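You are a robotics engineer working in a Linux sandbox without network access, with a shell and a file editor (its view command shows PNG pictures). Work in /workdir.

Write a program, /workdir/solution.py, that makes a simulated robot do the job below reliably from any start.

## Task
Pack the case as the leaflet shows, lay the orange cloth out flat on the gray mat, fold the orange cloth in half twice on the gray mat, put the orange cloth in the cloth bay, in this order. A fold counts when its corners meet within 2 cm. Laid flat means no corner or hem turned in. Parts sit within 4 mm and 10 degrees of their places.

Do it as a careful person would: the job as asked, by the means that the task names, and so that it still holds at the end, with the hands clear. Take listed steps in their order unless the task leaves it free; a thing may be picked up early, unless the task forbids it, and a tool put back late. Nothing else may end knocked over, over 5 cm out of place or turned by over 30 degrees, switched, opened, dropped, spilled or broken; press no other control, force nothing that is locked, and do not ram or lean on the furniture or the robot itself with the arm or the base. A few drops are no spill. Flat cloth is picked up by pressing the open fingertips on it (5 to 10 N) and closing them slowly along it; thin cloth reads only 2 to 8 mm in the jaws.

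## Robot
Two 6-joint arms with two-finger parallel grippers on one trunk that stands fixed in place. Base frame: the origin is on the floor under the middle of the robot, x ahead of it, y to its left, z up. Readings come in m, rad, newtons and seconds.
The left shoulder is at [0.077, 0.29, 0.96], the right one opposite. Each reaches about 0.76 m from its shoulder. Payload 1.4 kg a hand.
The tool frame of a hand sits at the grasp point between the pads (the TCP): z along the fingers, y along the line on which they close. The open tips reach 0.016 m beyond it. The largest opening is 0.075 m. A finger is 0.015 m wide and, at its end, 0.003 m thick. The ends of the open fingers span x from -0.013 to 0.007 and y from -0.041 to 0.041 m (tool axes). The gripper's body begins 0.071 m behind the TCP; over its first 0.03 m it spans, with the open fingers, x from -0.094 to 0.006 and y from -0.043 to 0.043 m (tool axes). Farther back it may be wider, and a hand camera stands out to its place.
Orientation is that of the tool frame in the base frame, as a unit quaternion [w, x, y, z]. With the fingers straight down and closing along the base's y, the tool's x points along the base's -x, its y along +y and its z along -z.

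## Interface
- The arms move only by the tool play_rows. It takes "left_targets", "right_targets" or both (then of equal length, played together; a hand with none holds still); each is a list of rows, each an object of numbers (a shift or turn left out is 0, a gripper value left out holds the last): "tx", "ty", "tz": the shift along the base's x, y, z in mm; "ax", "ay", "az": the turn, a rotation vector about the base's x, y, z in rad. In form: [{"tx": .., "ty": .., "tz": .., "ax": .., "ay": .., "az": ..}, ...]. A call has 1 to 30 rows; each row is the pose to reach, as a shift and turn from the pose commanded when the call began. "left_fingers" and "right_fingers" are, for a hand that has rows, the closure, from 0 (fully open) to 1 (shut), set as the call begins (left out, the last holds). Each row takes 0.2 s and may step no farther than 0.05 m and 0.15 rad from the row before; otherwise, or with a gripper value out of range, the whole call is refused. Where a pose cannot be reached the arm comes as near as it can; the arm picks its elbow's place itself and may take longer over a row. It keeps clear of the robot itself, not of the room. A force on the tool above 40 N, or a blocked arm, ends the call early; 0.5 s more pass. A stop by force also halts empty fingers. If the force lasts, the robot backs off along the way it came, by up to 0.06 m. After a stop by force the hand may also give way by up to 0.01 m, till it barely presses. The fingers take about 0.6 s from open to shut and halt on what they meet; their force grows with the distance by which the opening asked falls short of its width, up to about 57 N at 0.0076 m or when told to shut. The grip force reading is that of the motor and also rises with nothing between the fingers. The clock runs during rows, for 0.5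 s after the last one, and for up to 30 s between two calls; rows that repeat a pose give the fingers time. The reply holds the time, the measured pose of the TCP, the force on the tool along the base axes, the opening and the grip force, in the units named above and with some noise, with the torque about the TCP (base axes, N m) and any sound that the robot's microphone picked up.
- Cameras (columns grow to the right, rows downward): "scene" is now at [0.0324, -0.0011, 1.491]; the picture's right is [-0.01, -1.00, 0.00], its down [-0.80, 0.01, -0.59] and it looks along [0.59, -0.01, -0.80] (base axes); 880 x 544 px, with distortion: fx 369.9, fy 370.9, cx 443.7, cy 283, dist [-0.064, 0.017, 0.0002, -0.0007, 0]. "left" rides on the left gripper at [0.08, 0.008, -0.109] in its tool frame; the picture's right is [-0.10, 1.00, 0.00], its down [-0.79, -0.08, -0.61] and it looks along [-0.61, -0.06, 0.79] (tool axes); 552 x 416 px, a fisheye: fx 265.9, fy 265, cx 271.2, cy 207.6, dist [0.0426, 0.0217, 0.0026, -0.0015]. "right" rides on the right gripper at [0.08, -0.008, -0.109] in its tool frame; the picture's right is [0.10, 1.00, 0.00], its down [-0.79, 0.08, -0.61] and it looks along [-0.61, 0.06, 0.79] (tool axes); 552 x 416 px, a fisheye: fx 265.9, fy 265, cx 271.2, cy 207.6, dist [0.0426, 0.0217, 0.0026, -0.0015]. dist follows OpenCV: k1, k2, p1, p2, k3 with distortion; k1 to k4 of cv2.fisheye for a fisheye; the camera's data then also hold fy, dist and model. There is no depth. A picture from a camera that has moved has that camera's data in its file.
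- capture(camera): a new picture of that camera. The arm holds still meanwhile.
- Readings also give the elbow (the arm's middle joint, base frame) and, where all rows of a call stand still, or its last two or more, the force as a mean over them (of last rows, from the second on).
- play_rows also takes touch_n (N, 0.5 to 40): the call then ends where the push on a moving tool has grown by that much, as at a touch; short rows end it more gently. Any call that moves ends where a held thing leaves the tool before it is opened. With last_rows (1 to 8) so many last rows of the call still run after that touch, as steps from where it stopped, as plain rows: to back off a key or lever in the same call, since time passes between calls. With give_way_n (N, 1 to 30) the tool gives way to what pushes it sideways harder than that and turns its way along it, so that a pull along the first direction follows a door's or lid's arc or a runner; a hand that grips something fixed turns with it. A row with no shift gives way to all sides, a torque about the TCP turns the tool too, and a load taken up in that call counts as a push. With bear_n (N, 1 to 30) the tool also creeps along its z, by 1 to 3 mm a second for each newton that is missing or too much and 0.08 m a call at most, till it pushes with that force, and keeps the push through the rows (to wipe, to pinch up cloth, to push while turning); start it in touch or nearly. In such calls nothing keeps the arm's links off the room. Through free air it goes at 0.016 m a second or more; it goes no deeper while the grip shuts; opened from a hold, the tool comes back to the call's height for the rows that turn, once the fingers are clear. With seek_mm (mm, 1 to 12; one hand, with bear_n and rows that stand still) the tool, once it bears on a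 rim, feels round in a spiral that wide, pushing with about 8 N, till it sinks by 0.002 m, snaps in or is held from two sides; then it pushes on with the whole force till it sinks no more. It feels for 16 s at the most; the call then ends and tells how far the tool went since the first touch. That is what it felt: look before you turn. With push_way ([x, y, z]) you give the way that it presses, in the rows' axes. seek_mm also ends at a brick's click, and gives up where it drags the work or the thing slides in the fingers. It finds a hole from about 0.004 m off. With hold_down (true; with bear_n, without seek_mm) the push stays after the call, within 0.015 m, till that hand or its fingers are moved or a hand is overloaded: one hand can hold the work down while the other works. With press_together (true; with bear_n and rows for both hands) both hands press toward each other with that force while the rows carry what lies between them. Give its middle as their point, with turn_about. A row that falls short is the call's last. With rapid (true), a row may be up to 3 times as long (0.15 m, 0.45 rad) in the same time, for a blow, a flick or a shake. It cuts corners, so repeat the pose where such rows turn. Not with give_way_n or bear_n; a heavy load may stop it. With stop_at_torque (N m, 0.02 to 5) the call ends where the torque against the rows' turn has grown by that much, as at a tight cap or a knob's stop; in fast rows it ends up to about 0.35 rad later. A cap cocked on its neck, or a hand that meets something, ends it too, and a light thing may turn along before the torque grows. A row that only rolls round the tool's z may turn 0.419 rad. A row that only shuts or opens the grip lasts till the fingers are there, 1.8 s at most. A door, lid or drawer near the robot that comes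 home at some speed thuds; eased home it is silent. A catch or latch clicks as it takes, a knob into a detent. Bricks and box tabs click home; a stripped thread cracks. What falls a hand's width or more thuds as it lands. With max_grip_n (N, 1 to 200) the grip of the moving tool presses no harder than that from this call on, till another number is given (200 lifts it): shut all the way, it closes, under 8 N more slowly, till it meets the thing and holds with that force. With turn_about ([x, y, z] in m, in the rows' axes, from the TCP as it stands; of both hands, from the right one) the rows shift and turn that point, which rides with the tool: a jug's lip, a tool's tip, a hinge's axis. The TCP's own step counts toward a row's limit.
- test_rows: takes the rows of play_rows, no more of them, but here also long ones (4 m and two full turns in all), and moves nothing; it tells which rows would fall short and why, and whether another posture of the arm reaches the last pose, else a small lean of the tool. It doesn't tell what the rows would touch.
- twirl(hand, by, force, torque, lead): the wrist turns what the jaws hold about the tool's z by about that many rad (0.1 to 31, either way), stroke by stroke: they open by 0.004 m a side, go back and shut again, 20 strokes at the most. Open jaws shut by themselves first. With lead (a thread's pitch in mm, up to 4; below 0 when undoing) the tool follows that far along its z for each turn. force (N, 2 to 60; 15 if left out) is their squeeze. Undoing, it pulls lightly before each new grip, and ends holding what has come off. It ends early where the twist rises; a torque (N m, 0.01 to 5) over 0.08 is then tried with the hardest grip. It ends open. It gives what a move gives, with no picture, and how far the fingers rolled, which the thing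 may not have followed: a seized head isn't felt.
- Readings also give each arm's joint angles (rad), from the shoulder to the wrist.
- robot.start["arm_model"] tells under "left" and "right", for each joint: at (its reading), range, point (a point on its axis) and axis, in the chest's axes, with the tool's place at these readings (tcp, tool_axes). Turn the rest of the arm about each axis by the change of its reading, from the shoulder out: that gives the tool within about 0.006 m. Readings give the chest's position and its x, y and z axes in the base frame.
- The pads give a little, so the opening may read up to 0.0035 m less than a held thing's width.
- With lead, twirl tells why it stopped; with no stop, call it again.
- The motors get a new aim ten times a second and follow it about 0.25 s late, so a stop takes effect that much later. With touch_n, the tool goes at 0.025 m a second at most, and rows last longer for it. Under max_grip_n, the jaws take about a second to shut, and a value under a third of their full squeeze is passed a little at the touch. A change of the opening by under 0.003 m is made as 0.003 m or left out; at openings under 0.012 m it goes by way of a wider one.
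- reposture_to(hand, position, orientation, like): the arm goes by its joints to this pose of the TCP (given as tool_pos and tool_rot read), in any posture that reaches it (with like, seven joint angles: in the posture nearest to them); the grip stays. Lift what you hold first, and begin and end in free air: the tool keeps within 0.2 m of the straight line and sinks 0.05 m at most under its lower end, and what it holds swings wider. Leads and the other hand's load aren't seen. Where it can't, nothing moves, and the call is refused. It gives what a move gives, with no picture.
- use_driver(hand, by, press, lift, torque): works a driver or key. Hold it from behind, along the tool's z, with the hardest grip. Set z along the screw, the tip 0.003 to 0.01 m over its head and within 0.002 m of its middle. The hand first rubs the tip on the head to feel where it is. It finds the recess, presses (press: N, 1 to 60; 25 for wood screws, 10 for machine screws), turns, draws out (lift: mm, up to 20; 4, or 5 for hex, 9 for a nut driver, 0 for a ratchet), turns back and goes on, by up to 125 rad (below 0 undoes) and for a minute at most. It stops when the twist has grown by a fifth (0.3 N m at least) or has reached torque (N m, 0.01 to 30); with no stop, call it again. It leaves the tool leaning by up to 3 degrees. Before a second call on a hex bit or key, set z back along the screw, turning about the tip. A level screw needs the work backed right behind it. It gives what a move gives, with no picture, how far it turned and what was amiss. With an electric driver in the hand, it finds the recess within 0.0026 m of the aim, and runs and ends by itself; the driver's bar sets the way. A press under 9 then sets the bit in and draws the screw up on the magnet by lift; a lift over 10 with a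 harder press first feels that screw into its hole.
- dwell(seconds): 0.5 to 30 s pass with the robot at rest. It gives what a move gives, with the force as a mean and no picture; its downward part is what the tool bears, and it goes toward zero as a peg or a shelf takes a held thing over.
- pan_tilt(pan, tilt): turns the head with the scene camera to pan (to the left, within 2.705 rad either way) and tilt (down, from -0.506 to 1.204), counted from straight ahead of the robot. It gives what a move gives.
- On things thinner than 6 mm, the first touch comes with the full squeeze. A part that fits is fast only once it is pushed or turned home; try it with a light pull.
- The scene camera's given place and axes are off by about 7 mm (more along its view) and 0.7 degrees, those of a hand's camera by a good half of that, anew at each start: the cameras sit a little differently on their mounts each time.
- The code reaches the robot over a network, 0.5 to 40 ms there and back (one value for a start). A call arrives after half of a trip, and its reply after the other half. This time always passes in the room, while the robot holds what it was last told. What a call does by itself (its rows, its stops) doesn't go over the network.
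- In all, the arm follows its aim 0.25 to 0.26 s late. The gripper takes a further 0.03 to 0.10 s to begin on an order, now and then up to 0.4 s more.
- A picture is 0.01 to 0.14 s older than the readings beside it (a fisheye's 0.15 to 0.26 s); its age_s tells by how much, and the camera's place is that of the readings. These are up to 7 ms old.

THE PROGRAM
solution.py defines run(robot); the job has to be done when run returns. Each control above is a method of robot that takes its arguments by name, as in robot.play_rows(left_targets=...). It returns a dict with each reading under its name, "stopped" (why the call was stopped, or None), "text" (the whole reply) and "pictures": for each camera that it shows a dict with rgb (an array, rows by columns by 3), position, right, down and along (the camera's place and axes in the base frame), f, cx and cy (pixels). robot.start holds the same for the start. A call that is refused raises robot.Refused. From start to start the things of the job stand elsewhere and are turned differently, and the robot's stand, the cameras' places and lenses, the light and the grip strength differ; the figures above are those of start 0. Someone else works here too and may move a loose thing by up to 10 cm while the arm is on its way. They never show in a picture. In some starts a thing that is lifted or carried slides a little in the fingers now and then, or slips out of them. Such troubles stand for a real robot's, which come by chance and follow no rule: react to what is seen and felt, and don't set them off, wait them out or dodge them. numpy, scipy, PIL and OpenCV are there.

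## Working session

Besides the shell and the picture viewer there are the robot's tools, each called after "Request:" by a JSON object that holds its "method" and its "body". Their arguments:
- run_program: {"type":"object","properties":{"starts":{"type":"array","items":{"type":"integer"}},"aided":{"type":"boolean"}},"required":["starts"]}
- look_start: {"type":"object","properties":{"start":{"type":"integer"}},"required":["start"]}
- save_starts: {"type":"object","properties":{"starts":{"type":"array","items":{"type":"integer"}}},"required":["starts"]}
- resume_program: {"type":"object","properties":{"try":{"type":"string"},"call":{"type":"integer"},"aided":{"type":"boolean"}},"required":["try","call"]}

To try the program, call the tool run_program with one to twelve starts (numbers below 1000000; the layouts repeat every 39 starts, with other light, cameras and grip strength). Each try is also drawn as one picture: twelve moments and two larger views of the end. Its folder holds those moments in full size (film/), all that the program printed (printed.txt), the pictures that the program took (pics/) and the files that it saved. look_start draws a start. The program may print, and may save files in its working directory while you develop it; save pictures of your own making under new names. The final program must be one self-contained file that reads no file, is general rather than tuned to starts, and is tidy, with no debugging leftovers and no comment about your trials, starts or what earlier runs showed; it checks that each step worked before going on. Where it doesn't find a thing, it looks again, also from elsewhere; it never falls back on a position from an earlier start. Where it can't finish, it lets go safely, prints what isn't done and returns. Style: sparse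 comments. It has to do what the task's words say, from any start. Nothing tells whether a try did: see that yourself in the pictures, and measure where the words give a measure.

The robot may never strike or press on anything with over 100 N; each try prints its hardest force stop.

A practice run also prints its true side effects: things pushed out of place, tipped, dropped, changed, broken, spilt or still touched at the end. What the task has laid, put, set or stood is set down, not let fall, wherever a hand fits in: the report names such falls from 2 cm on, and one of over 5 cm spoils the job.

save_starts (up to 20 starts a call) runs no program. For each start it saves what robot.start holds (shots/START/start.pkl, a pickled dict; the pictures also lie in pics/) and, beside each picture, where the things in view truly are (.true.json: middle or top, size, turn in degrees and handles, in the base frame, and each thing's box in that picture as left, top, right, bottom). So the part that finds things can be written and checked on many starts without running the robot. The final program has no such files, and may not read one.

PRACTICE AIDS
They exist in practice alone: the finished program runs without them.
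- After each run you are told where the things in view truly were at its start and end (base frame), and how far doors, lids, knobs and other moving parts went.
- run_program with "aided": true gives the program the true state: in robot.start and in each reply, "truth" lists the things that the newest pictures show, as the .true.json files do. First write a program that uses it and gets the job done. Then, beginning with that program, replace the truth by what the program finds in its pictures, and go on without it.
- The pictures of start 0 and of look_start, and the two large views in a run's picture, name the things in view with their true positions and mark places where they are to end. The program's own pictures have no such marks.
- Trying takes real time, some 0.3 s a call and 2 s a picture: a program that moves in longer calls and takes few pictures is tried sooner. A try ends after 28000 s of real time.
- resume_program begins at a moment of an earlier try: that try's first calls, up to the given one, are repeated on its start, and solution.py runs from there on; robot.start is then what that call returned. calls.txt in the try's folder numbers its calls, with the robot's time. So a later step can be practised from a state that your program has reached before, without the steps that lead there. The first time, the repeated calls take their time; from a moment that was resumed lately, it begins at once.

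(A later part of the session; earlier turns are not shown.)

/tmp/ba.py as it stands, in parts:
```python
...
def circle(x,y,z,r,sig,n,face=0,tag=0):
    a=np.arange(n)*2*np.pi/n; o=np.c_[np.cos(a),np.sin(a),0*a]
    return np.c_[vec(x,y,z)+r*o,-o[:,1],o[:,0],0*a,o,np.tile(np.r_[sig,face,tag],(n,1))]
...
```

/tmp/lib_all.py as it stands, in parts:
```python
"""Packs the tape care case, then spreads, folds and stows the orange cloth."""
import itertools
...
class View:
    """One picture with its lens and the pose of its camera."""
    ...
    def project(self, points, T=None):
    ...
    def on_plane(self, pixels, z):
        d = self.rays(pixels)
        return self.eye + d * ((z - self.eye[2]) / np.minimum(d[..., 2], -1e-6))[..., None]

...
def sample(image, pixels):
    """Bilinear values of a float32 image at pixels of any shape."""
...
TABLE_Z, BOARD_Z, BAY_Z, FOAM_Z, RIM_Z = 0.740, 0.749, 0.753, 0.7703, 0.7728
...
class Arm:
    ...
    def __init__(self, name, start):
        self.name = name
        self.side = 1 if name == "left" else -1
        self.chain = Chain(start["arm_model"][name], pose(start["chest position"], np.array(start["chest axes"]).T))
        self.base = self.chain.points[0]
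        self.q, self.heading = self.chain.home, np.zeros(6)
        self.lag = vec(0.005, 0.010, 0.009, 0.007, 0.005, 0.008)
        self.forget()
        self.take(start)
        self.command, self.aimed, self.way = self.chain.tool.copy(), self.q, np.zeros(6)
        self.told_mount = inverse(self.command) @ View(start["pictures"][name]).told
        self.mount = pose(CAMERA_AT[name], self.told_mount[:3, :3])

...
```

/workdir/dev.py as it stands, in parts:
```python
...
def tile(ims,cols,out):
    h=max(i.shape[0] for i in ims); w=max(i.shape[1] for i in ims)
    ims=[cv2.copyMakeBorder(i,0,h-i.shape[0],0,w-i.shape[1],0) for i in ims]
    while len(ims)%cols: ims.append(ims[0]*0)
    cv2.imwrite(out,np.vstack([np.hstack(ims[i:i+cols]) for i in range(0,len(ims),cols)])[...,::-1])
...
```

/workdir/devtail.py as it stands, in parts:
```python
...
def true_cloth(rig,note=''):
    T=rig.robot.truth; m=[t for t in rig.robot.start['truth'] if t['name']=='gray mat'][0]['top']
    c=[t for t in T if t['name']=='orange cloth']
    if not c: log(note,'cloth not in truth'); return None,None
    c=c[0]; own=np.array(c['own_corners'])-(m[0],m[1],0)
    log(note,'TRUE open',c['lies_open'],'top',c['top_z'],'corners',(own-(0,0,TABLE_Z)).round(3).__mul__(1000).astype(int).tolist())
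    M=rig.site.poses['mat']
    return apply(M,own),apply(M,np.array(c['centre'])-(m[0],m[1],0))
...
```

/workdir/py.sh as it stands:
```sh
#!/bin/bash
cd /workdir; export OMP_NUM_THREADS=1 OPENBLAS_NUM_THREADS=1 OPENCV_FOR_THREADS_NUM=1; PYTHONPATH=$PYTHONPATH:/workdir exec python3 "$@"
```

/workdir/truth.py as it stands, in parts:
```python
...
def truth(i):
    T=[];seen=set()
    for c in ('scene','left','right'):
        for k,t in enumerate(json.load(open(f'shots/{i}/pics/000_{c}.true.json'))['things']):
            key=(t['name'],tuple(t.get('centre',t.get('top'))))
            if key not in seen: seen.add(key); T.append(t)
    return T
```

```bash
cd /workdir && sed -n 140,246p src/a_geom.py; cat src/f_plan.py
```

```text
            d = unit(np.concatenate([xy, np.ones_like(xy[..., :1])], -1))
        return d @ self.T[:3, :3].T

    def on_plane(self, pixels, z):
        d = self.rays(pixels)
        return self.eye + d * ((z - self.eye[2]) / np.minimum(d[..., 2], -1e-6))[..., None]

    def tones(self, blur):
        """Brightness and the red and green shares of it."""
        if blur not in self._tones:
            smooth = cv2.GaussianBlur(self.rgb.astype(np.float32), (0, 0), blur) + 8
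            total = smooth.sum(2)
            self._tones[blur] = np.dstack([total / 3, smooth[..., 0] / total, smooth[..., 1] / total])
        return self._tones[blur]

    def cover(self, points, margin=4):
        """Marks what lies behind the convex body with these corners as not seen."""
        mask = np.zeros(self.blind.shape, np.uint8)
        hull = cv2.convexHull(np.clip(self.project(points), -2000, 3000).astype(np.int32))
        cv2.fillConvexPoly(mask, hull, 1)
        cv2.polylines(mask, [hull], True, 1, 2 * margin + 1)
        self.blind = self.blind | (mask > 0)

    def sees(self, pixels, margin=3):
        u, v = pixels[..., 0], pixels[..., 1]
        inside = (u >= margin) & (u < self.width - margin) & (v >= margin) & (v < self.height - margin)
        rows = np.clip(np.round(v), 0, self.height - 1).astype(int)
        columns = np.clip(np.round(u), 0, self.width - 1).astype(int)
        return inside & ~self.blind[rows, columns]


def sample(image, pixels):
    """Bilinear values of a float32 image at pixels of any shape."""
    flat = np.asarray(pixels, np.float32).reshape(-1, 2)
    padded = np.zeros(((len(flat) // 1024 + 1) * 1024, 2), np.float32)
    padded[:len(flat)] = flat
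    out = cv2.remap(image, padded.reshape(-1, 1024, 2), None, cv2.INTER_LINEAR, borderMode=cv2.BORDER_REPLICATE)
    return out.reshape((-1,) + image.shape[2:])[:len(flat)].reshape(np.shape(pixels)[:-1] + image.shape[2:])


class Chain:
    """Kinematics of one arm, from the model that the robot gives."""

    def __init__(self, model, chest):
        self.used = [i for i, axis in enumerate(model["axis"]) if norm(axis) > 0.5]
        self.home = np.array(model["at"])[self.used]
        self.limits = np.array(model["range"])[self.used]
        self.points = apply(chest, np.array(model["point"])[self.used])
        self.axes = unit(np.array(model["axis"])[self.used]) @ chest[:3, :3].T
        u, _, vt = np.linalg.svd(np.array(model["tool_axes"]).T)
        self.tool = chest @ pose(model["tcp"], u @ vt)
        wrist = self.points[4] + self.axes[4] * ((self.points[5] - self.points[4]) @ self.axes[4])
        self.wrist = apply(inverse(self.tool), wrist)
        self.lengths = np.linalg.norm(np.diff(np.vstack([self.points[1:4], wrist]), axis=0), axis=1)
        self.zero, _, turns = self._layout(self.tool[None])
        self.signs = np.sign(np.sum(turns[0] * self.axes, 1))

    def _layout(self, T):
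        """For tool poses, elbow up: the angles between the links, the joints' places and their axes."""
        x, y, z = T[:, :3, :3].transpose(2, 0, 1)
        wrist = T[:, :3, :3] @ self.wrist + T[:, :3, 3]
        out = unit((wrist - self.points[0]) * (1, 1, 0))
        side = np.cross(UP, out)
        link = unit(z - side * dot(z, side)[:, None])
        ahead = np.cross(link, side)
        offset = self.points[1] - self.points[0]
        shoulder = self.points[0] + norm(offset[:2]) * out + offset[2] * UP
        upper, lower, last = self.lengths
        span = wrist - last * link - shoulder
        bend = np.arccos(np.clip((dot(span, span) - upper ** 2 - lower ** 2) / (2 * upper * lower), -1, 1))
        pitch = np.arctan2(dot(span, out), span[:, 2]) - np.arctan2(lower * np.sin(bend), upper + lower * np.cos(bend))
        elbow = shoulder + upper * (np.sin(pitch)[:, None] * out + np.cos(pitch)[:, None] * UP)
        angles = np.c_[np.arctan2(out[:, 1], out[:, 0]), pitch, bend,
                       np.arctan2(dot(link, out), link[:, 2]) - pitch - bend,
                       np.arcsin(np.clip(dot(z, side), -1, 1)), np.arctan2(dot(y, ahead), -dot(x, ahead))]
        return (angles, np.stack([shoulder, elbow, shoulder + span, wrist + 0.04 * ahead], 1),
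                np.stack([0 * z + UP, side, side, side, ahead, z], 1))

    def postures(self, T):
        """For tool poses: elbow-up joint angles, the elbow's bend, and the shoulder, the elbow and the wrist's motors."""
        angles, joints, _ = self._layout(np.reshape(T, (-1, 4, 4)))
        middle = self.limits.mean(1)
        return middle + wrap(self.home + self.signs * (angles - self.zero) - middle), angles[:, 2], joints

    def forward(self, q):
        """The tool's pose, its Jacobian and a point on each joint's axis."""
        T = np.eye(4)
        points, axes = np.zeros((6, 3)), np.zeros((6, 3))
        for i in range(6):
            points[i], axes[i] = T[:3, :3] @ self.points[i] + T[:3, 3], T[:3, :3] @ self.axes[i]
            R = rot(self.axes[i] * (q[i] - self.home[i]))
            T = T @ pose(self.points[i] - R @ self.points[i], R)
        T = T @ self.tool
        return T, np.vstack([np.cross(axes, T[:3, 3] - points).T, axes.T]), points

    def solve(self, T, q=None):
        """Joint angles for a tool pose and how far they stay inside their ranges (negative: out of reach)."""
        q = np.array(self.home if q is None else q)
        for _ in range(40):
            now, J, _ = self.forward(q)
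            miss = gap(now, T)
            if norm(miss) < 2e-4:
                return q, float(np.min(np.minimum(q - self.limits[:, 0], self.limits[:, 1] - q)))
            step = J.T @ np.linalg.solve(J @ J.T + 1e-5 * np.eye(6), miss)
            q = np.clip(q + step * min(1.0, 0.5 / (np.abs(step).max() + 1e-9)),
                        self.limits[:, 0] - 0.3, self.limits[:, 1] + 0.3)
        return q, -1.0


PAD = vec(-0.002, 0.0, 0.009)
# A finger along tool z, from its root to its tip: z, how far it spans toward -x, its thickness.
FINGER_SIZE = np.array([[-0.078, -0.050, -0.012, TIP], [-0.094, -0.065, -0.030, -0.008], [0.028, 0.023, 0.0076, 0.003]])
CLEAR_Z = 0.86


def outside(*gaps):
    gaps = np.array(gaps)
    return np.linalg.norm(np.maximum(gaps, 0), axis=0) + np.minimum(gaps.max(0), 0)


def hand_gap(points, width):
    """Distances of points in the tool's frame from the fingers, the gripper's body, the wrist and the camera."""
    x, y, z = points.T
    span, thickness = (np.interp(z, FINGER_SIZE[0], size) for size in FINGER_SIZE[1:])
    out = np.abs(y) - width / 2
    return np.min([outside(0.75 * (span - x), x - 0.006, -out, 0.9 * (out - thickness), z - TIP, -0.078 - z),
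                   outside(-0.094 - x, x - 0.006, np.abs(y) - 0.05, z + 0.068, -0.135 - z),
                   outside(np.hypot(x + 0.044, y) - 0.04, z + 0.1, -0.26 - z),
                   np.sqrt((x - np.clip(x, 0, 0.086)) ** 2 + y ** 2 + (z + 0.116) ** 2) - 0.018], 0)


def hand_outline(width):
    """Points of the hand that could touch a floor, in the tool's frame."""
    z = np.linspace(-0.078, TIP, 12)
    span, thickness = (np.interp(z, FINGER_SIZE[0], size) for size in FINGER_SIZE[1:])
    fingers = [np.c_[x, side * (width / 2 + out), z] for x in (span, 0 * z + 0.006) for side in (-1, 1)
               for out in (0 * z, thickness)]
    camera = [(0.086 + 0.017 * np.sin(a), y, 0.017 * np.cos(a) - 0.116) for a in (0, 0.8, 1.6) for y in (-0.02, 0.02)]
    return np.vstack(fingers + [camera, list(itertools.product((-0.094,), (-0.04, 0.04), (-0.07, -0.135)))])


class Room:
    """What the hand has to keep clear of."""

    def __init__(self, site, bodies=()):
        self.site = site
        y, z = np.mgrid[-0.39:0.5:0.015, 0:0.27:0.015].reshape(2, -1)
        keep = (y > -0.13) | ((y < -0.16) & (z < 0.13))
        leaflet_and_shirt = np.c_[np.where(y > -0.13, 0.18 + 0.36 * z, 0.2 + 0.5 * z), y, TABLE_Z + z][keep]
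        pegs = [ring_edge(top, PEG_RADIUS, ANY, 12)[:, :3] for top in (TALL_PEG, SHORT_PEG)]
        stand = np.vstack([np.mgrid[0.04:0.166:0.0125, -0.44:0.441:0.011, 0.863:0.864].reshape(3, -1).T,
                           np.mgrid[0.165:0.166, -0.44:0.441:0.011, 0.815:0.86:0.012].reshape(3, -1).T])
        self.points = np.vstack([apply(site.poses["case"], np.vstack([leaflet_and_shirt, *pegs])), stand, *bodies])

    def clearance(self, T, width, near=None):
        """How far the hand at this pose stays from things, and how far above its least height over the floor."""
        points = self.points if near is None else near
        outline = hand_outline(width)
        low = apply(T, outline) - (0.0025 + 0.04 * np.maximum(-outline[:, 2:], 0)) * UP
        low = low[low[:, 2] < RIM_Z + 0.01]
        around = low + 0.003 * np.array([[[1, 1, 0]], [[1, -1, 0]], [[-1, 1, 0]], [[-1, -1, 0]]])
        return (np.min(hand_gap(apply(inverse(T), points), width), initial=0.05),
                np.min(low[:, 2] - self.site.floor(around), initial=0.01))

    def over_case(self, T, width):
        """Whether the hand at this pose stays above the case and its board."""
        points = apply(T, hand_outline(width)) + 0.005 * np.array([[[1, 1, 0]], [[1, -1, 0]], [[-1, 1, 0]], [[-1, -1, 0]]])
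        floor = self.site.floor(points)
        return not np.any((floor > BAY_Z * self.site.within("case", points, CASE_HALF)) & (floor > TABLE_Z)
                          & (points[..., 2] < floor + 0.004))

    def around(self, point, reach=0.2):
        return self.points[np.linalg.norm(self.points - point, axis=1) < reach]


def lifted(T, width, load=None, z=CLEAR_Z):
    """The pose straight above at which the hand and its load (points in the tool's frame) stay over this height."""
    points = hand_outline(width) if load is None else np.vstack([hand_outline(width), load])
    return shifted(T, max(0.0, z - apply(T, points)[:, 2].min()) * UP)


class Grasp:
    """A way to hold a part: the tool's pose in the part's frame."""

    def __init__(self, point, axes, width, cost=0.0):
        self.T, self.width, self.cost = pose(point, axes) @ pose(-PAD), width, cost
        self.opening = min(width + 0.02, OPEN)
        self.letting_go = min(width + 0.012, OPEN)


def plain_grasps(shape):
    ways = [(0.0, 2 * shape.radius, 0.0)]
    if isinstance(shape, Block):
        ways.append((np.pi / 2, 2 * shape.half[0], 3.0))
    return [Grasp(height * UP, facing_down(yaw, lean), width, cost + 0.3 * k + 0.5 * (lean < 0))
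            for yaw, width, cost in ways for k, height in enumerate(shape.holds)
            for lean in (0, 0.15, 0.3, 0.42, 0.55, -0.15, -0.3, -0.42, -0.55)]


def turning_grasps(shape, T):
    """Grasps of a part that is off its foot, to carry it level or, by a quarter turn, to right it."""
    up = T[2, :3]
    if isinstance(shape, Block):
        points, width, yaws = np.outer((0.015, 0.021), UP), 2 * shape.half[0], (-np.pi / 2, np.pi / 2)
    else:
        bearing = np.arctan2(up[1], up[0])
        points, width, yaws = np.outer(shape.holds, UP), 2 * shape.radius, (bearing, bearing + np.pi)
    return [Grasp(point + back * up, facing_down(yaw, lean), width, 100 * back)
            for point in points for back in (0.0, 0.003, 0.005) for yaw in yaws
            for lean in np.arange(-np.pi, np.pi, np.pi / 24)]


class Planner:
    """Chooses the grasp and the tool's poses for carrying a part from one pose to one of several others."""

    def __init__(self, arm, room):
        self.arm, self.room, self.barred = arm, room, []

    def _ranked(self, poses, width, load, steepest):
        ranked, near = [], {}
        for T, cost in poses:
            tilt = np.arccos(np.clip(-T[2, 2], -1, 1))
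            if tilt > steepest or any(norm(gap(T, other)) < 0.01 for other in self.barred):
                continue
            cell = tuple(T[:2, 3] // 0.05)
            if cell not in near:
                near[cell] = self.room.around(T[:3, 3], 0.25)
            aside, above = self.room.clearance(T, width, near[cell])
            if aside > 0.002 and above > -0.0005:
                facing = unit(self.arm.base[:2] - T[:2, 3]) @ unit(T[:2, 0])
                ranked.append([cost + 3 * tilt ** 2 + 8 * max(0.0, 1 - aside / 0.018) ** 2 + 0.3 * (1 - facing),
                               T, lifted(T, width, load)])
        return sorted(ranked, key=lambda entry: entry[0])

    def _reached(self, ranked, limit):
        best = (limit, None)
        for cost, T, high in ranked:
            if cost >= best[0]:
                break
            ease = self.arm.ease(T)
            ease = min(ease, self.arm.ease(high)) if ease > 0 else ease
            if ease > 0:
                best = min(best, (cost + 3 * max(0.0, 1 - ease / 0.3) ** 2, T), key=lambda entry: entry[0])
        return best

    def carry(self, shape, grasps, sources, goals, steepest=0.7):
        """The cheapest (cost, grasp, tool pose to pick, tool pose to place), or None. Goals come with a cost each."""
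        options = []
        for grasp in grasps:
            load = apply(inverse(grasp.T), shape.hull[::5])
            picks = self._ranked([(T @ grasp.T, 0.0) for T in sources], grasp.opening, load, steepest)
            places = picks and self._ranked([(T @ grasp.T, cost) for T, cost in goals], grasp.letting_go, load, steepest)
            if places:
                options.append((grasp.cost + picks[0][0] + places[0][0], grasp, picks, places))
        best = (np.inf, None)
        for least, grasp, picks, places in sorted(options, key=lambda option: option[0]):
            if least >= best[0]:
                break
            pick_cost, pick = self._reached(picks, best[0] - least + picks[0][0])
            if pick is not None:
                place_cost, place = self._reached(places, best[0] - grasp.cost - pick_cost)
                if place is not None:
                    best = (grasp.cost + pick_cost + place_cost, grasp, pick, place)
        return best if best[1] else None
```

```bash
cd /workdir && cat src/g_pack.py
```

```text
POCKET_DEPTH = 0.0173
# The leaflet's steps: part, its place in the case, its turn there, the height at which it starts to go in.
LEAFLET = [
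    [("splicing roll", (*SHORT_PEG[:2], FOAM_Z), 0.0, SHORT_PEG[2]),
     ("red leader roll", (*TALL_PEG[:2], FOAM_Z), 0.0, TALL_PEG[2]),
     ("splicing block", (*SLOT, FOAM_Z - POCKET_DEPTH), np.pi / 2, FOAM_Z)],
    [("oil bottle", (*POCKETS["oil bottle"][:2], FOAM_Z - POCKET_DEPTH), 0.0, FOAM_Z),
     ("head brush", (*POCKETS["head brush"][:2], FOAM_Z - POCKET_DEPTH), 0.0, FOAM_Z),
     ("green leader roll", (*TALL_PEG[:2], FOAM_Z + 0.016), 0.0, TALL_PEG[2])],
    [("swab tube", (*POCKETS["swab tube"][:2], FOAM_Z - POCKET_DEPTH), 0.0, FOAM_Z),
     ("cleaner bottle", (*POCKETS["cleaner bottle"][:2], FOAM_Z - POCKET_DEPTH), 0.0, FOAM_Z)]]
SURE, LET_GO = 0.72, 0.002
# Where to aim beside a part's place, try after try, in mm along the tool's x and y.
TRIES = ((0, 0), (0, 0), (-1.3, 0), (1.3, 0), (-2.6, 0), (2.6, 0), (0, 1.2), (0, -1.2))


class Part:
    def __init__(self, name, place, turn, mouth):
        self.name, self.shape, self.place, self.mouth = name, SHAPES[name], pose(place, rot_z(turn)), mouth
        self.T, self.packed = None, False

    @property
    def centre(self):
        return apply(self.T, self.shape.height / 2 * UP)

    @property
    def upright(self):
        return self.T[2, 2] > 0.8

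    def body(self, T=None):
        return apply(self.T if T is None else T, self.shape.hull)


class Setback(Exception):
    """An attempt that failed and can be made again."""


class Packer:
    """Packs the parts into the case with the right arm."""

    def __init__(self, rig):
        self.rig, self.arm, self.site = rig, rig.right, rig.site
        self.steps = [[Part(*row) for row in step] for step in LEAFLET]
        self.parts = [part for step in self.steps for part in step]
        self.held, self.load, self.outline = None, None, None

    def others(self, part=None):
        return [other for other in self.parts if other is not part and other.T is not None]

    def goal(self, part):
        return self.site.poses["case"] @ part.place

    def look(self, part=None, pressing=False):
        """A picture from the hand, with what stands before the given part marked as hiding it."""
        bodies = [other.body()[::4] for other in self.others(part)]
        own = [] if part is None else [part.body() if self.load is None else apply(self.arm.T, self.load)]
        view = self.rig.look(self.arm, bodies + own, pressing)
        for body, behind in itertools.product(bodies, own):
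            if norm(body.mean(0) - view.eye) < norm(behind.mean(0) - view.eye) and body[:, 2].max() > behind[:, 2].min():
                view.cover(body, 2)
        return view

    # Finding the parts

    def adopt(self, part, views, spots, floor=SURE):
        """Looks for the part at these spots; takes the best sighting that is sure and not inside another part."""
        taken = [other.centre for other in self.others(part)]
        for sighting in seek(views, self.site, part.shape, spots):
            if sighting.score > floor and all(norm(sighting.centre - centre) > 0.015 for centre in taken):
                part.T, part.packed = sighting.T, False
                log('found', part.name, sighting.centre, 'up', sighting.T[2, 2], sighting.colour, sighting.fit.share)  # DEV
                if isinstance(part.shape, Block):
                    self.find_groove(part, views)
                return True
        return False

    @staticmethod
    def find_groove(part, views):
        flipped = part.T @ pose(part.shape.height * UP, rot([np.pi, 0, 0]))
        this, other = (part.shape.grooved(views, T) for T in (part.T, flipped))
        if (0.08 if this is None else this) < (0.08 if other is None else other):
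            part.T = flipped

    def survey(self, views=None):
        """Finds the parts whose places are not known: beside the case first, then all over the table."""
        near = [(0.06, -0.21, 0.5), (-0.02, -0.25, -0.9), (-0.04, -0.26, 1.2), (-0.06, -0.17, -1.4)]
        wide = [(0.0, -0.02, 0.0), (-0.02, 0.05, 1.0), (0.05, -0.3, -1.4), (0.04, -0.12, 1.4)]
        for stops, spots in (([], table_spots(self.site)), (near, table_spots(self.site)),
                             (wide, np.vstack([table_spots(self.site), table_spots(self.site, (-0.2, 0.16), (-0.11, 0.5))]))):
            if stops or views:
                views = list(views or []) if stops is not near else []
                for x, y, yaw in stops:
                    self.travel(self.rig.hover(self.arm, apply(self.site.poses["case"], (x, y, 0.95)), yaw), OPEN)
                    views.append(self.look())
                if stops is wide:
                    self.rig.park([self.arm])
                    self.rig.face(apply(self.site.poses["case"], (0, -0.1, TABLE_Z)))
                    views.append(self.rig.scene())
                for part in self.parts:
                    if part.T is None and not self.sits(part, views):
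                        self.adopt(part, views, spots)
            if all(part.T is not None for part in self.parts):
                return

    def keep_track(self, view, part):
        """Forgets the places of the loose parts near this one that are no longer where they were."""
        for other in self.others():
            if not other.packed and norm(other.centre - part.centre) < 0.14:
                colour, sight = (float(v[0]) for v in likeness([view], self.site, other.shape, other.T))
                if sight > 0.8 and colour < 0.0:
                    seen = sight_near([view], self.site, other.shape, other.T)
                    log('not as before', other.name, colour, sight, seen.colour, seen.fit.share, (seen.centre - other.centre) * 1000)  # DEV
                    if seen.fit.share < 0.45 or norm(seen.centre - other.centre) > 0.005:
                        other.T = None

    def sits(self, part, views):
        """Whether the views show the part at its place."""
        goal = self.goal(part)
        seen = Sighting(views, self.site, part.shape, goal, spread(0.0012, 0.03), above=FOAM_Z)
        log('sits', part.name, gap(goal, seen.T) * 1000, seen.colour, seen.fit.share, seen.sight) if seen.score > 0 else 0  # DEV
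        if seen.score > 0.5:
            part.T, part.packed = goal, True
        return seen.score > 0.5

    # Moving

    def travel(self, T, opening=None, then=()):
        """Straight up over all the parts, across to above the pose, and down through it and any further poses."""
        arm, rig = self.arm, self.rig
        for height in CLEAR_Z + np.arange(0.0, 0.1, 0.02):
            start, end = (lifted(P, OPEN, self.load, height) for P in (arm.T, T))
            path = rig.line(arm, [start if arm.ease(start) > -0.06 else lifted(arm.T, OPEN, self.load)], 0.025)
            across = rig.swing(arm, end if arm.ease(end) > -0.06 else lifted(T, OPEN, self.load), start=path[-1])
            if all(norm(gap(P, lifted(P, OPEN, self.load, CLEAR_Z - 0.012))) < 1e-6 for P in map(arm.true_at, across)):
                break
        if opening is not None and opening > arm.width and norm(gap(arm.T, start)) > 0.01:
            self.checked(rig.play({arm: path}))
            path = []
        path += across + rig.line(arm, [T, *then], 0.02, across[-1])
        self.checked(rig.play({arm: path + path[-1:]}, opening))

    @staticmethod
    def checked(stopped):
        if stopped:
            raise Setback(stopped)

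    def plan(self, part, barred=(), aside=False):
        """A grasp and the tool's poses to pick and to place: in the case if it can be, else at a better spot."""
        shape, planner = part.shape, Planner(self.arm, Room(self.site, [p.body()[::3] for p in self.others(part)]))
        planner.barred = list(barred)
        spins = [pose(np.zeros(3), rot_z(angle)) for angle in shape.spins]

        def spots(axes):
            return [(T := self.standing(shape, spot, rot_z(yaw) @ axes),
                     cost + 4 * (norm(T[:2, 2]) - T[:2, 2] @ unit(self.arm.base[:2] - T[:2, 3])))
                    for spot, cost in self.free_spots(part) for yaw in np.arange(12) * np.pi / 6]

        if part.upright:
            ways = (shape, plain_grasps(shape), [part.T @ spin for spin in spins])
            home = [(shifted(self.goal(part), LET_GO * UP) @ spin, 0.0) for spin in spins]
            return (not aside and planner.carry(*ways, home)) or planner.carry(*ways, spots(np.eye(3)))
        overturned = part.T[2, 2] < -0.8
        lying = rot(np.cross(vec(0, 1, 0) if overturned else unit(part.T[2, :3] * (1, 1, 0)), UP) * np.pi / 2)
        ways = (shape, turning_grasps(shape, part.T), [part.T])
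        return ((not overturned and planner.carry(*ways, spots(np.eye(3)), 1.0))
                or planner.carry(*ways, spots(lying), 1.0))

    def standing(self, shape, spot, axes):
        T = pose(spot, axes) @ pose(-shape.height / 2 * UP)
        return shifted(T, (spot[2] - apply(T, shape.hull)[:, 2].min()) * UP)

    def free_spots(self, part):
        """A few level places with room around them, each with a cost."""
        spots = table_spots(self.site, (-0.14, 0.13), (-0.36, 0.07))[::7]
        ring = ring_edge(np.zeros(3), 0.045, ANY, 12)[:, :3]
        level = np.abs(self.site.floor(spots[:, None] + ring) - spots[:, 2:]).max(1) < 0.001
        spots = spots[level & (spots[:, 2] < FOAM_Z)]
        room = np.min([np.linalg.norm((spots - other.centre)[:, :2], axis=1) for other in self.others(part)], 0)
        costs = (20 * np.maximum(0.13 - room, 0) + 1.0 * self.site.within("case", spots, CASE_HALF)
                 + 6 * np.abs(np.linalg.norm((spots - self.arm.base)[:, :2], axis=1) - 0.35))
        order = np.argsort(costs + 100 * (room < 0.07))
        return [(spots[k], costs[k]) for k in order[apart(spots[order], 0.06, 3)]]

    def choose(self, part, aside=False):
        """A plan that the robot itself finds clear of its own body, or None."""
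        barred = []
        while len(barred) < 12 and (found := self.plan(part, barred, aside)):
            blocked = [T for T in found[2:] if not self.rig.reachable(
                self.arm, self.rig.swing(self.arm, lifted(T, OPEN)) + [self.arm.joints_for(T)[0]])]
            log('plan', part.name, found[0], [np.r_[T[:3, 3], np.arccos(-T[2, 2]), np.arctan2(-T[1, 0], -T[0, 0])].round(3).tolist() for T in found[2:]], 'blocked', len(blocked))  # DEV
            if not blocked:
                return (part, *found[1:])
            barred += blocked
        return None

    def next_move(self, part):
        """The plan for this part or, where it is hemmed in, for moving a neighbour aside."""
        for other in sorted(self.others(), key=lambda other: norm(other.centre - part.centre)):
            if not other.packed and norm(other.centre - part.centre) < 0.13:
                if move := self.choose(other, aside=other is not part):
                    return move
        part.T = None
        raise Setback("no grasp of the %s is in reach" % part.name)

    def pick(self, part, grasp, pick):
        arm, rig = self.arm, self.rig
        top = part.body()[:, 2].max()
        for height in (CLEAR_Z, top + 0.012):
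            high = lifted(pick, OPEN, z=height)
            if height < CLEAR_Z:
                self.checked(rig.move(arm, [high], 0.02, rest=1))
            else:
                self.travel(high, grasp.opening)
            view, known = self.look(part), len(self.others())
            self.keep_track(view, part)
            if len(self.others()) < known:
                raise Setback("a part was moved")
            seen = sight_near([view], self.site, part.shape, part.T)
            log('near', part.name, (seen.centre - part.centre) * 1000, seen.colour, seen.fit.share, seen.sight, view.located)  # DEV
            if seen.score > 0.55 and seen.sight > 0.4:
                T = aligned(seen.T, part.T, part.shape)
                part.T, pick = T, T @ inverse(part.T) @ pick
        self.checked(rig.line_up(arm, pick, 0.0014))
        rig.hold([arm], 0.0, 2)
        log('grip', arm.width, grasp.width, arm.squeeze, gap(pick, arm.T) * 1000)  # DEV
        if not -0.006 < arm.width - grasp.width < 0.004:
            self.let_go(part, grasp.opening)
            raise Setback("the %s was not gripped" % part.name)
        held = inverse(arm.T) @ part.T
        self.keep(part, shifted(held, (0, -apply(held, apply(grasp.T, PAD))[1], 0)))
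        self.anchor(part, self.look(part), part.T[2, 3])

    def keep(self, part, held):
        self.held, self.load = held, apply(held, part.shape.hull[::4])

    def anchor(self, part, view, z):
        """Learns how the part sits in the fingers, from a picture in which it rests at a known height."""
        T = view.tool @ self.held
        seen = Sighting([view], self.site, part.shape, shifted(T, (z - T[2, 3]) * UP),
                        spread((0.002, 0.002, 0.0002), (0.003, 0.003, 0.02)))
        log('anchor', part.name, gap(self.held, inverse(view.tool) @ seen.T) * 1000, seen.colour, seen.fit.share, view.located)  # DEV
        self.keep(part, inverse(view.tool) @ seen.T)
        self.trace(part, view)

    def trace(self, part, view):
        T = view.tool @ self.held
        self.outline = placed(traced(view, part.shape.edges(T, view)), inverse(T))

    def watch(self, part, grasp, pressing=False):
        """Looks whether the part has slid in the fingers since; returns the view."""
        if self.arm.width < grasp.width - 0.007:
            self.let_go(part, OPEN)
            raise Setback("the %s slipped out" % part.name)
        view = self.look(part, pressing)
        if len(self.outline) < 14:
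            self.trace(part, view)
        T, axes = view.tool @ self.held, np.kron(np.eye(2), view.tool[:3, :3])
        cov = axes @ spread((0.006, 0.0005, 0.007), (0.01, 0.15, 0.02)) @ axes.T

        def edges_of(P, _):
            return placed(self.outline, P)

        still = Fit([view], edges_of, T, 1e-6 * cov, (2,))
        log('   still', still.share, len(self.outline), view.located)  # DEV
        if still.share < 0.6 and still.expected > 12:
            slid = Fit([view], edges_of, search_pose([view], edges_of, T, cov), cov, (4, 3, 2), T, 0.3)
            log('   slid?', slid.share, gap(self.held, inverse(view.tool) @ slid.T) * 1000)  # DEV
            if slid.share > max(still.share + 0.25, 0.55):
                self.keep(part, inverse(view.tool) @ slid.T)
        return view

    def let_go(self, part, opening):
        self.rig.hold([self.arm], opening, 2)
        self.load, part.T = None, None
        self.rig.move(self.arm, [shifted(self.arm.T, 0.015 * UP)], 0.008, free=False)
        self.rig.move(self.arm, [lifted(self.arm.T, opening)], 0.025)

    def tool_for(self, part, T, z):
        """The tool's pose that holds the part at this pose, raised or lowered to this height."""
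        T = aligned(T, self.arm.T @ self.held, part.shape)
        return shifted(T, (z - T[2, 3]) * UP) @ inverse(self.held)

    def sink(self, depth, rock=0.0):
        """Goes straight on down, rocking the part about its middle if asked."""
        arm = self.arm
        low, pivot = shifted(arm.true_at(arm.aimed), -depth * UP), pose(arm.at - 0.025 * UP)
        turns = [(rock * np.cos(a), rock * np.sin(a), 0) for a in np.arange(9) * np.pi / 2] if rock else []
        self.checked(self.rig.move(arm, [low] + [pivot @ pose(np.zeros(3), rot(turn)) @ inverse(pivot) @ low
                                                 for turn in turns] + [low], 0.004, rest=1, free=False))

    def enter(self, part, grasp, goal, may_anchor):
        """One try at the mouth of the part's place; tells whether the part went in."""
        arm, rig = self.arm, self.rig
        for _ in range(2):
            self.checked(rig.line_up(arm, self.tool_for(part, goal, part.mouth + 0.003), 0.0009))
            self.watch(part, grasp)
            miss = gap(arm.T, self.tool_for(part, goal, part.mouth + 0.003))
            log('miss', miss * 1000)  # DEV
            if norm(miss[:2]) < 0.001:
                break
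        self.sink(0.01 - miss[2])
        log('pushed', gap(arm.T, self.tool_for(part, goal, part.mouth - 0.007)) * 1000, arm.force)  # DEV
        if (arm.T @ self.held)[2, 3] < part.mouth - 0.0055:
            return True
        view = self.watch(part, grasp, pressing=True)
        depth = part.mouth - (view.tool @ self.held)[2, 3]
        log('depth', depth * 1000, gap(view.tool, self.tool_for(part, goal, part.mouth)) * 1000)  # DEV
        if depth < 0.0035 and view.located and may_anchor:
            self.anchor(part, view, part.mouth)
        return depth >= 0.0035

    def seat(self, part, grasp, goal):
        """Lowers the entered part to the bottom; tells whether it got there."""
        arm = self.arm
        self.sink((arm.true_at(arm.aimed) @ self.held)[2, 3] - goal[2, 3])
        for rock in (0.0, 0.03, 0.06):
            if rock:
                self.sink(0.003, rock)
            height = (self.watch(part, grasp, pressing=True).tool @ self.held)[2, 3] - goal[2, 3]
            log('down', height * 1000, ((arm.T @ self.held)[2, 3] - goal[2, 3]) * 1000, arm.force)  # DEV
            if height < 0.003:
                return True
        return False

    def insert(self, part, grasp, goal):
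        arm = self.arm
        self.travel(shifted(goal, (part.mouth + 0.014 - goal[2, 3]) * UP) @ inverse(self.held))
        self.watch(part, grasp)
        for k, (x, y) in enumerate(TRIES):
            aim = shifted(goal, (x * unit(np.cross(arm.T[:3, 1], UP)) + y * arm.T[:3, 1]) / 1000)
            if self.enter(part, grasp, aim, k == 0) and self.seat(part, grasp, goal):
                self.let_go(part, grasp.letting_go)
                if not self.sits(part, [self.look()]):
                    raise Setback("the %s is not at its place" % part.name)
                return
            self.checked(self.rig.move(arm, [self.tool_for(part, aim, part.mouth + 0.008)], 0.008, free=False))
        raise Setback("the %s does not go in" % part.name)

    def set_down(self, part, grasp, T):
        self.travel(shifted(T, 0.016 * UP) @ inverse(self.held))
        self.watch(part, grasp)
        self.checked(self.rig.line_up(self.arm, self.tool_for(part, T, T[2, 3] + 0.003), 0.002))
        self.sink((self.arm.T @ self.held)[2, 3] - T[2, 3] + 0.001)
        self.let_go(part, grasp.opening)
        part.T = T

    def carry(self, part, grasp, pick, place):
        """Takes the part to its place in the case or to another spot; after a setback, back to where it stood."""
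        part.T = pick @ inverse(grasp.T)
        self.pick(part, grasp, pick)
        target, origin = place @ inverse(grasp.T), self.arm.T @ self.held
        try:
            if norm((target - self.goal(part))[:3, 3]) < 2 * LET_GO:
                self.insert(part, grasp, shifted(target, -LET_GO * UP))
            else:
                self.set_down(part, grasp, target)
        finally:
            if self.load is not None:
                self.set_down(part, grasp, origin)

    def pack(self, part):
        for _ in range(9):
            try:
                if any(other.T is None for other in self.parts):
                    self.survey()
                if part.packed:
                    return
                if part.T is None:
                    raise Unfinished("the %s was not found" % part.name)
                self.carry(*self.next_move(part))
            except Setback as setback:
                log('SETBACK', setback)  # DEV
                print("Trying again:", setback)
                if self.load is not None:
                    raise Unfinished("a part could not be set down") from setback
        if not part.packed:
            raise Unfinished("the %s is not packed" % part.name)


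def aligned(T, like, shape):
    """The pose T of a part, spun about its own axis, if it is round, to lie as near as it can to another."""
    if isinstance(shape, Block):
        return T
    own = T[:3, :3].T @ like[:3, :3]
    return T @ pose(np.zeros(3), rot_z(np.arctan2(own[1, 0] - own[0, 1], own[0, 0] + own[1, 1])))
```

```bash
cd /workdir && for r in 024_start7 027_start7; do echo "== $r"; awk '/^def experiment/{f=1} f' runs/$r/solution.py; done; echo == e4; cat /tmp/e4.py; python3 - <<'E'
import json
d=json.load(open('/workdir/shots/0/pics/000_scene.true.json')) if False else None
E
ls shots/0 shots/0/pics; cat truth.py
```

```text
== 024_start7
def experiment(robot):
    rig,_=restore(robot,'/workdir/runs/017_start7/cp_s4.pkl'); F=Folder(rig); L,R=rig.left,rig.right
    o=F.survey(); trues(F,o); fl,fr,nr,nl=quad(o)
    grips={L:grip(fl,fr),R:grip(fr,fl)}; ends={L:grip(nl,nr),R:grip(nr,nl)}
    for a,g in grips.items(): g.point=g.point+(0.022-0.015-FROM_HEM)*g.into+0.012*g.along
    H=Handling(F.room,{a:arc(g.point,ends[a].point+(0.024-FROM_HEM)*ends[a].into+0.012*ends[a].along,0.105) for a,g in grips.items()},{a:g.closing for a,g in grips.items()},slack=0.3)
    shut(F,H); shots(F,'pinched'); F.carry(H,range(1,8),0.03); shots(F,'arrived')
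    sweep(F,H,{a:g.into for a,g in grips.items()},0.02,0.035,-0.001)
    o=F.survey(); trues(F,o); checkpoint('f1',rig)
    fl,fr,nr,nl=quad(o); into=-unit(fr.point+nr.point-fl.point-nl.point); J=0.03
    p=(fr.point*0.44+nr.point*0.56)+(J/2-0.004)*into; q=(fl.point*0.42+nl.point*0.58)-(0.034+J/2)*into
    H=Handling(F.room,{R:arc(p,q,0.1,0.008)},{R:heading_of(into)},opening=J,slack=0.15); rolled(H,R,into,0.04)
    plough(F,H,{R:into},{R:J/2},3); shots(F,'pinched',H.arms); F.carry(H,range(1,8),0.02); shots(F,'arrived',H.arms)
    sweep(F,H,{R:into},0.02,0.04,0.0)
    o=F.survey(); trues(F,o); checkpoint('f2',rig)
    fl,fr,nr,nl=quad(o); into=-unit(fr.point+nr.point-fl.point-nl.point); J=0.044
    p=(fr.point*0.42+nr.point*0.58)+(J/2-0.004)*into; bay=apply(rig.site.poses['case'],vec(*BAY,BAY_Z)[:3])
    end=bay+vec(-0.008,-0.036,0); start=bay+vec(-0.008,0.07,0)
    route=rising(p,vec(*start[:2],BAY_Z+0.16))[:4]; route[2][2]=TABLE_Z+0.07; route[3]=p+(start-p)*(0.35,0.35,0)+0.13*UP
    route=np.array(route+[start+0.135*UP]+trailing(start,end,0.11)[1:])-J/2*into*np.r_[0,np.ones(11)][:,None]
    route[-1][2]+=0.003
    H=Handling(F.room,{R:route},{R:heading_of(into)},opening=J,slack=0.15); rolled(H,R,into,0.07)
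    plough(F,H,{R:into},{R:J/2},4); shots(F,'pinched',H.arms); F.carry(H,range(1,5),0.02,0); shots(F,'top',H.arms); F.carry(H,range(5,12),0.02); shots(F,'arrived',H.arms)
    for k in (1,2): rig.play({R:[pressing(R,H.pose(R,-1,-into*0.011*k-0.005*UP),3)]},J*k/2,free=False)
    shots(F,'opened',H.arms); rig.play(rig.lines(H.poses([-1],0.08*UP-0.02*into),rest=1)); shots(F,'up',H.arms); rig.park([R]); shots(F,'end')
== 027_start7
def experiment(robot):
    rig,_=restore(robot,'/workdir/runs/017_start7/cp_s4.pkl'); F=Folder(rig); L,R=rig.left,rig.right
    o=F.survey(); trues(F,o); fl,fr,nr,nl=quad(o)
    grips={L:grip(fl,fr),R:grip(fr,fl)}; ends={L:grip(nl,nr),R:grip(nr,nl)}
    for a,g in grips.items(): g.point=g.point+(0.022-0.015-FROM_HEM)*g.into+0.002*g.along
    H=Handling(F.room,{a:arc(g.point,ends[a].point+(0.024-FROM_HEM)*ends[a].into+0.002*ends[a].along,0.105) for a,g in grips.items()},{a:g.closing for a,g in grips.items()},slack=0.3)
    shut(F,H); shots(F,'pinched'); F.carry(H,range(1,8),0.03); shots(F,'arrived',H.arms)
    iron(F,H,{a:g.into for a,g in grips.items()},{a:-0.014*g.along for a,g in grips.items()},0.028); F.withdraw(H)
    o=F.survey(); trues(F,o); checkpoint('f1',rig)
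    fl,fr,nr,nl=quad(o); into=-unit(fr.point+nr.point-fl.point-nl.point); J=0.034
    p=(fr.point*0.3+nr.point*0.7)+(J/2-0.006)*into; q=(fl.point*0.29+nl.point*0.71)-(0.033+J/2)*into
    H=Handling(F.room,{L:arc(p,q,0.1,0.008)},{L:heading_of(into)},opening=J,slack=0.15); rolled(H,L,into,0.04)
    plough(F,H,{L:into},{L:J/2},3); shots(F,'pinched',H.arms); F.carry(H,range(1,8),0.02); shots(F,'arrived',H.arms)
    sweep(F,H,{L:into},0.02,0.04,0.0)
    o=F.survey(); trues(F,o); checkpoint('f2',rig)
== e4
PICS=0
PRESS=3.0
def trues(F,o):
    own=F.truth[0]; true={}
    log('area',o.area,[(((c.point-F.mat)*1000).astype(int)[:2].tolist(),round(np.degrees(c.angle)),round(float(c.flaw),1)) for c in o.corners],'sides',np.linalg.norm(own-np.roll(own,1,0),axis=1),np.linalg.norm(own[:2]-own[2:],axis=1))
    for k in range(4):
        c=min(o.corners,key=lambda c:norm((c.point-own[k])[:2]))
        if norm((c.point-own[k])[:2])<0.012: true[k]=c
    log('true',list(true)); return true
def experiment(robot):
    rig=quick(robot); F=Folder(rig); F.stand_by(rig.arms.values()); sm=0
    for n in range(5):
      try:
        o=F.survey(); true=trues(F,o)
        if len(true)==4 and o.area>0.056 and max(c.flaw for c in true.values())<3:
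            H=F.smoothing(true[sm%2],true[sm%2+2]); log('SMOOTH',H.cost); sm+=1; F.smooth(H); checkpoint('s%d'%n,rig); continue
        pairs=sorted([(true[k],true[(k+1)%4]) for k in range(4) if k in true and (k+1)%4 in true],key=lambda p:p[0].flaw+p[1].flaw)
        if not pairs: break
        a,b=pairs[0]; t=_time.time()
        if (b.index-a.index)%len(o.rim)>len(o.rim)/2: a,b=b,a
        a,b=Grip(a,1),Grip(b,0)
        H=min([F.lifting(a,b),F.lifting(b,a)],key=lambda h:h.cost); log('LIFT',H.cost,_time.time()-t)
        if H.cost<(5 if n==0 else 15): F.lay(H); checkpoint('lay%d'%n,rig)
        else:
            p,q=sorted((a,b),key=lambda c:c.point[1])
            goal=vec(np.clip(p.point[0],0.3,0.43),max(min(q.point[1]-0.22,0.0),F.mat[1]-0.16),TABLE_Z)
            H=F.dragging(p,goal,q.point); log('DRAG',H.cost,goal-F.mat)
            F.pinch(H); F.carry(H,range(1,6)); F.let_go(H,newtons=PRESS)
      except Setback as e: log('SETBACK',e)
    trues(F,F.survey())
shots/0:
pics
start.pkl

shots/0/pics:
000_left.json
000_left.png
000_left.true.json
000_right.json
000_right.png
000_right.true.json
000_scene.json
000_scene.png
000_scene.true.json
import json,pickle,numpy as np
def truth(i):
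    T=[];seen=set()
    for c in ('scene','left','right'):
        for k,t in enumerate(json.load(open(f'shots/{i}/pics/000_{c}.true.json'))['things']):
            key=(t['name'],tuple(t.get('centre',t.get('top'))))
            if key not in seen: seen.add(key); T.append(t)
    return T
```

```bash
cd /workdir && cat > /tmp/heaps.py <<'E'
from dev import *
ims=[]
for s in range(39):
    st=pickle.load(open('shots/%d/start.pkl'%s,'rb')); v=View(st['pictures']['scene']); T=truth(s)
    c=[t for t in T if t['name']=='orange cloth'][0]; m=[t for t in T if t['name']=='gray mat'][0]['top']
    own=np.array(c['own_corners']); 
    if s==0: print(c)
    ctr=np.array(c['centre']); 
    xs=ctr[0]+np.arange(0.17,-0.17,-0.001); ys=ctr[1]+np.arange(0.17,-0.17,-0.001)
    P=np.stack(np.meshgrid(xs,ys,indexing='ij'),-1); P=np.dstack([P,np.full(P.shape[:2],TABLE_Z+0.003)])
    im=np.clip(sample(v.rgb.astype(np.float32),v.project(P)),0,255).astype(np.uint8).copy()
    for k,p in enumerate(own):
        q=v.on_plane(v.project(p),TABLE_Z+0.003); u=(int((ys[0]-q[1])*1000),int((xs[0]-q[0])*1000))
        cv2.circle(im,u,4,(0,0,255),1); cv2.putText(im,'%d:%d'%(k,(p[2]-TABLE_Z)*1000),(u[0]+5,u[1]),0,0.4,(0,0,255),1)
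    cv2.putText(im,'%d open %.2f top %d'%(s,c['lies_open'],(c['top_z']-TABLE_Z)*1000),(3,12),0,0.45,(0,255,0),1); ims.append(im)
tile(ims[:20],5,'v/a.png'); tile(ims[20:],5,'v/b.png')
E
./py.sh /tmp/heaps.py
```

```text
{'name': 'orange cloth', 'centre': [0.459, 0.244, 0.753], 'corners': [[0.539, 0.15, 0.746], [0.507, 0.333, 0.758], [0.447, 0.353, 0.746], [0.407, 0.147, 0.769]], 'top_z': 0.791, 'own_corners': [[0.447, 0.353, 0.746], [0.47, 0.293, 0.741], [0.539, 0.15, 0.746], [0.383, 0.254, 0.741]], 'lies_open': 0.29, 'box': [287, 296, 380, 359]}
```

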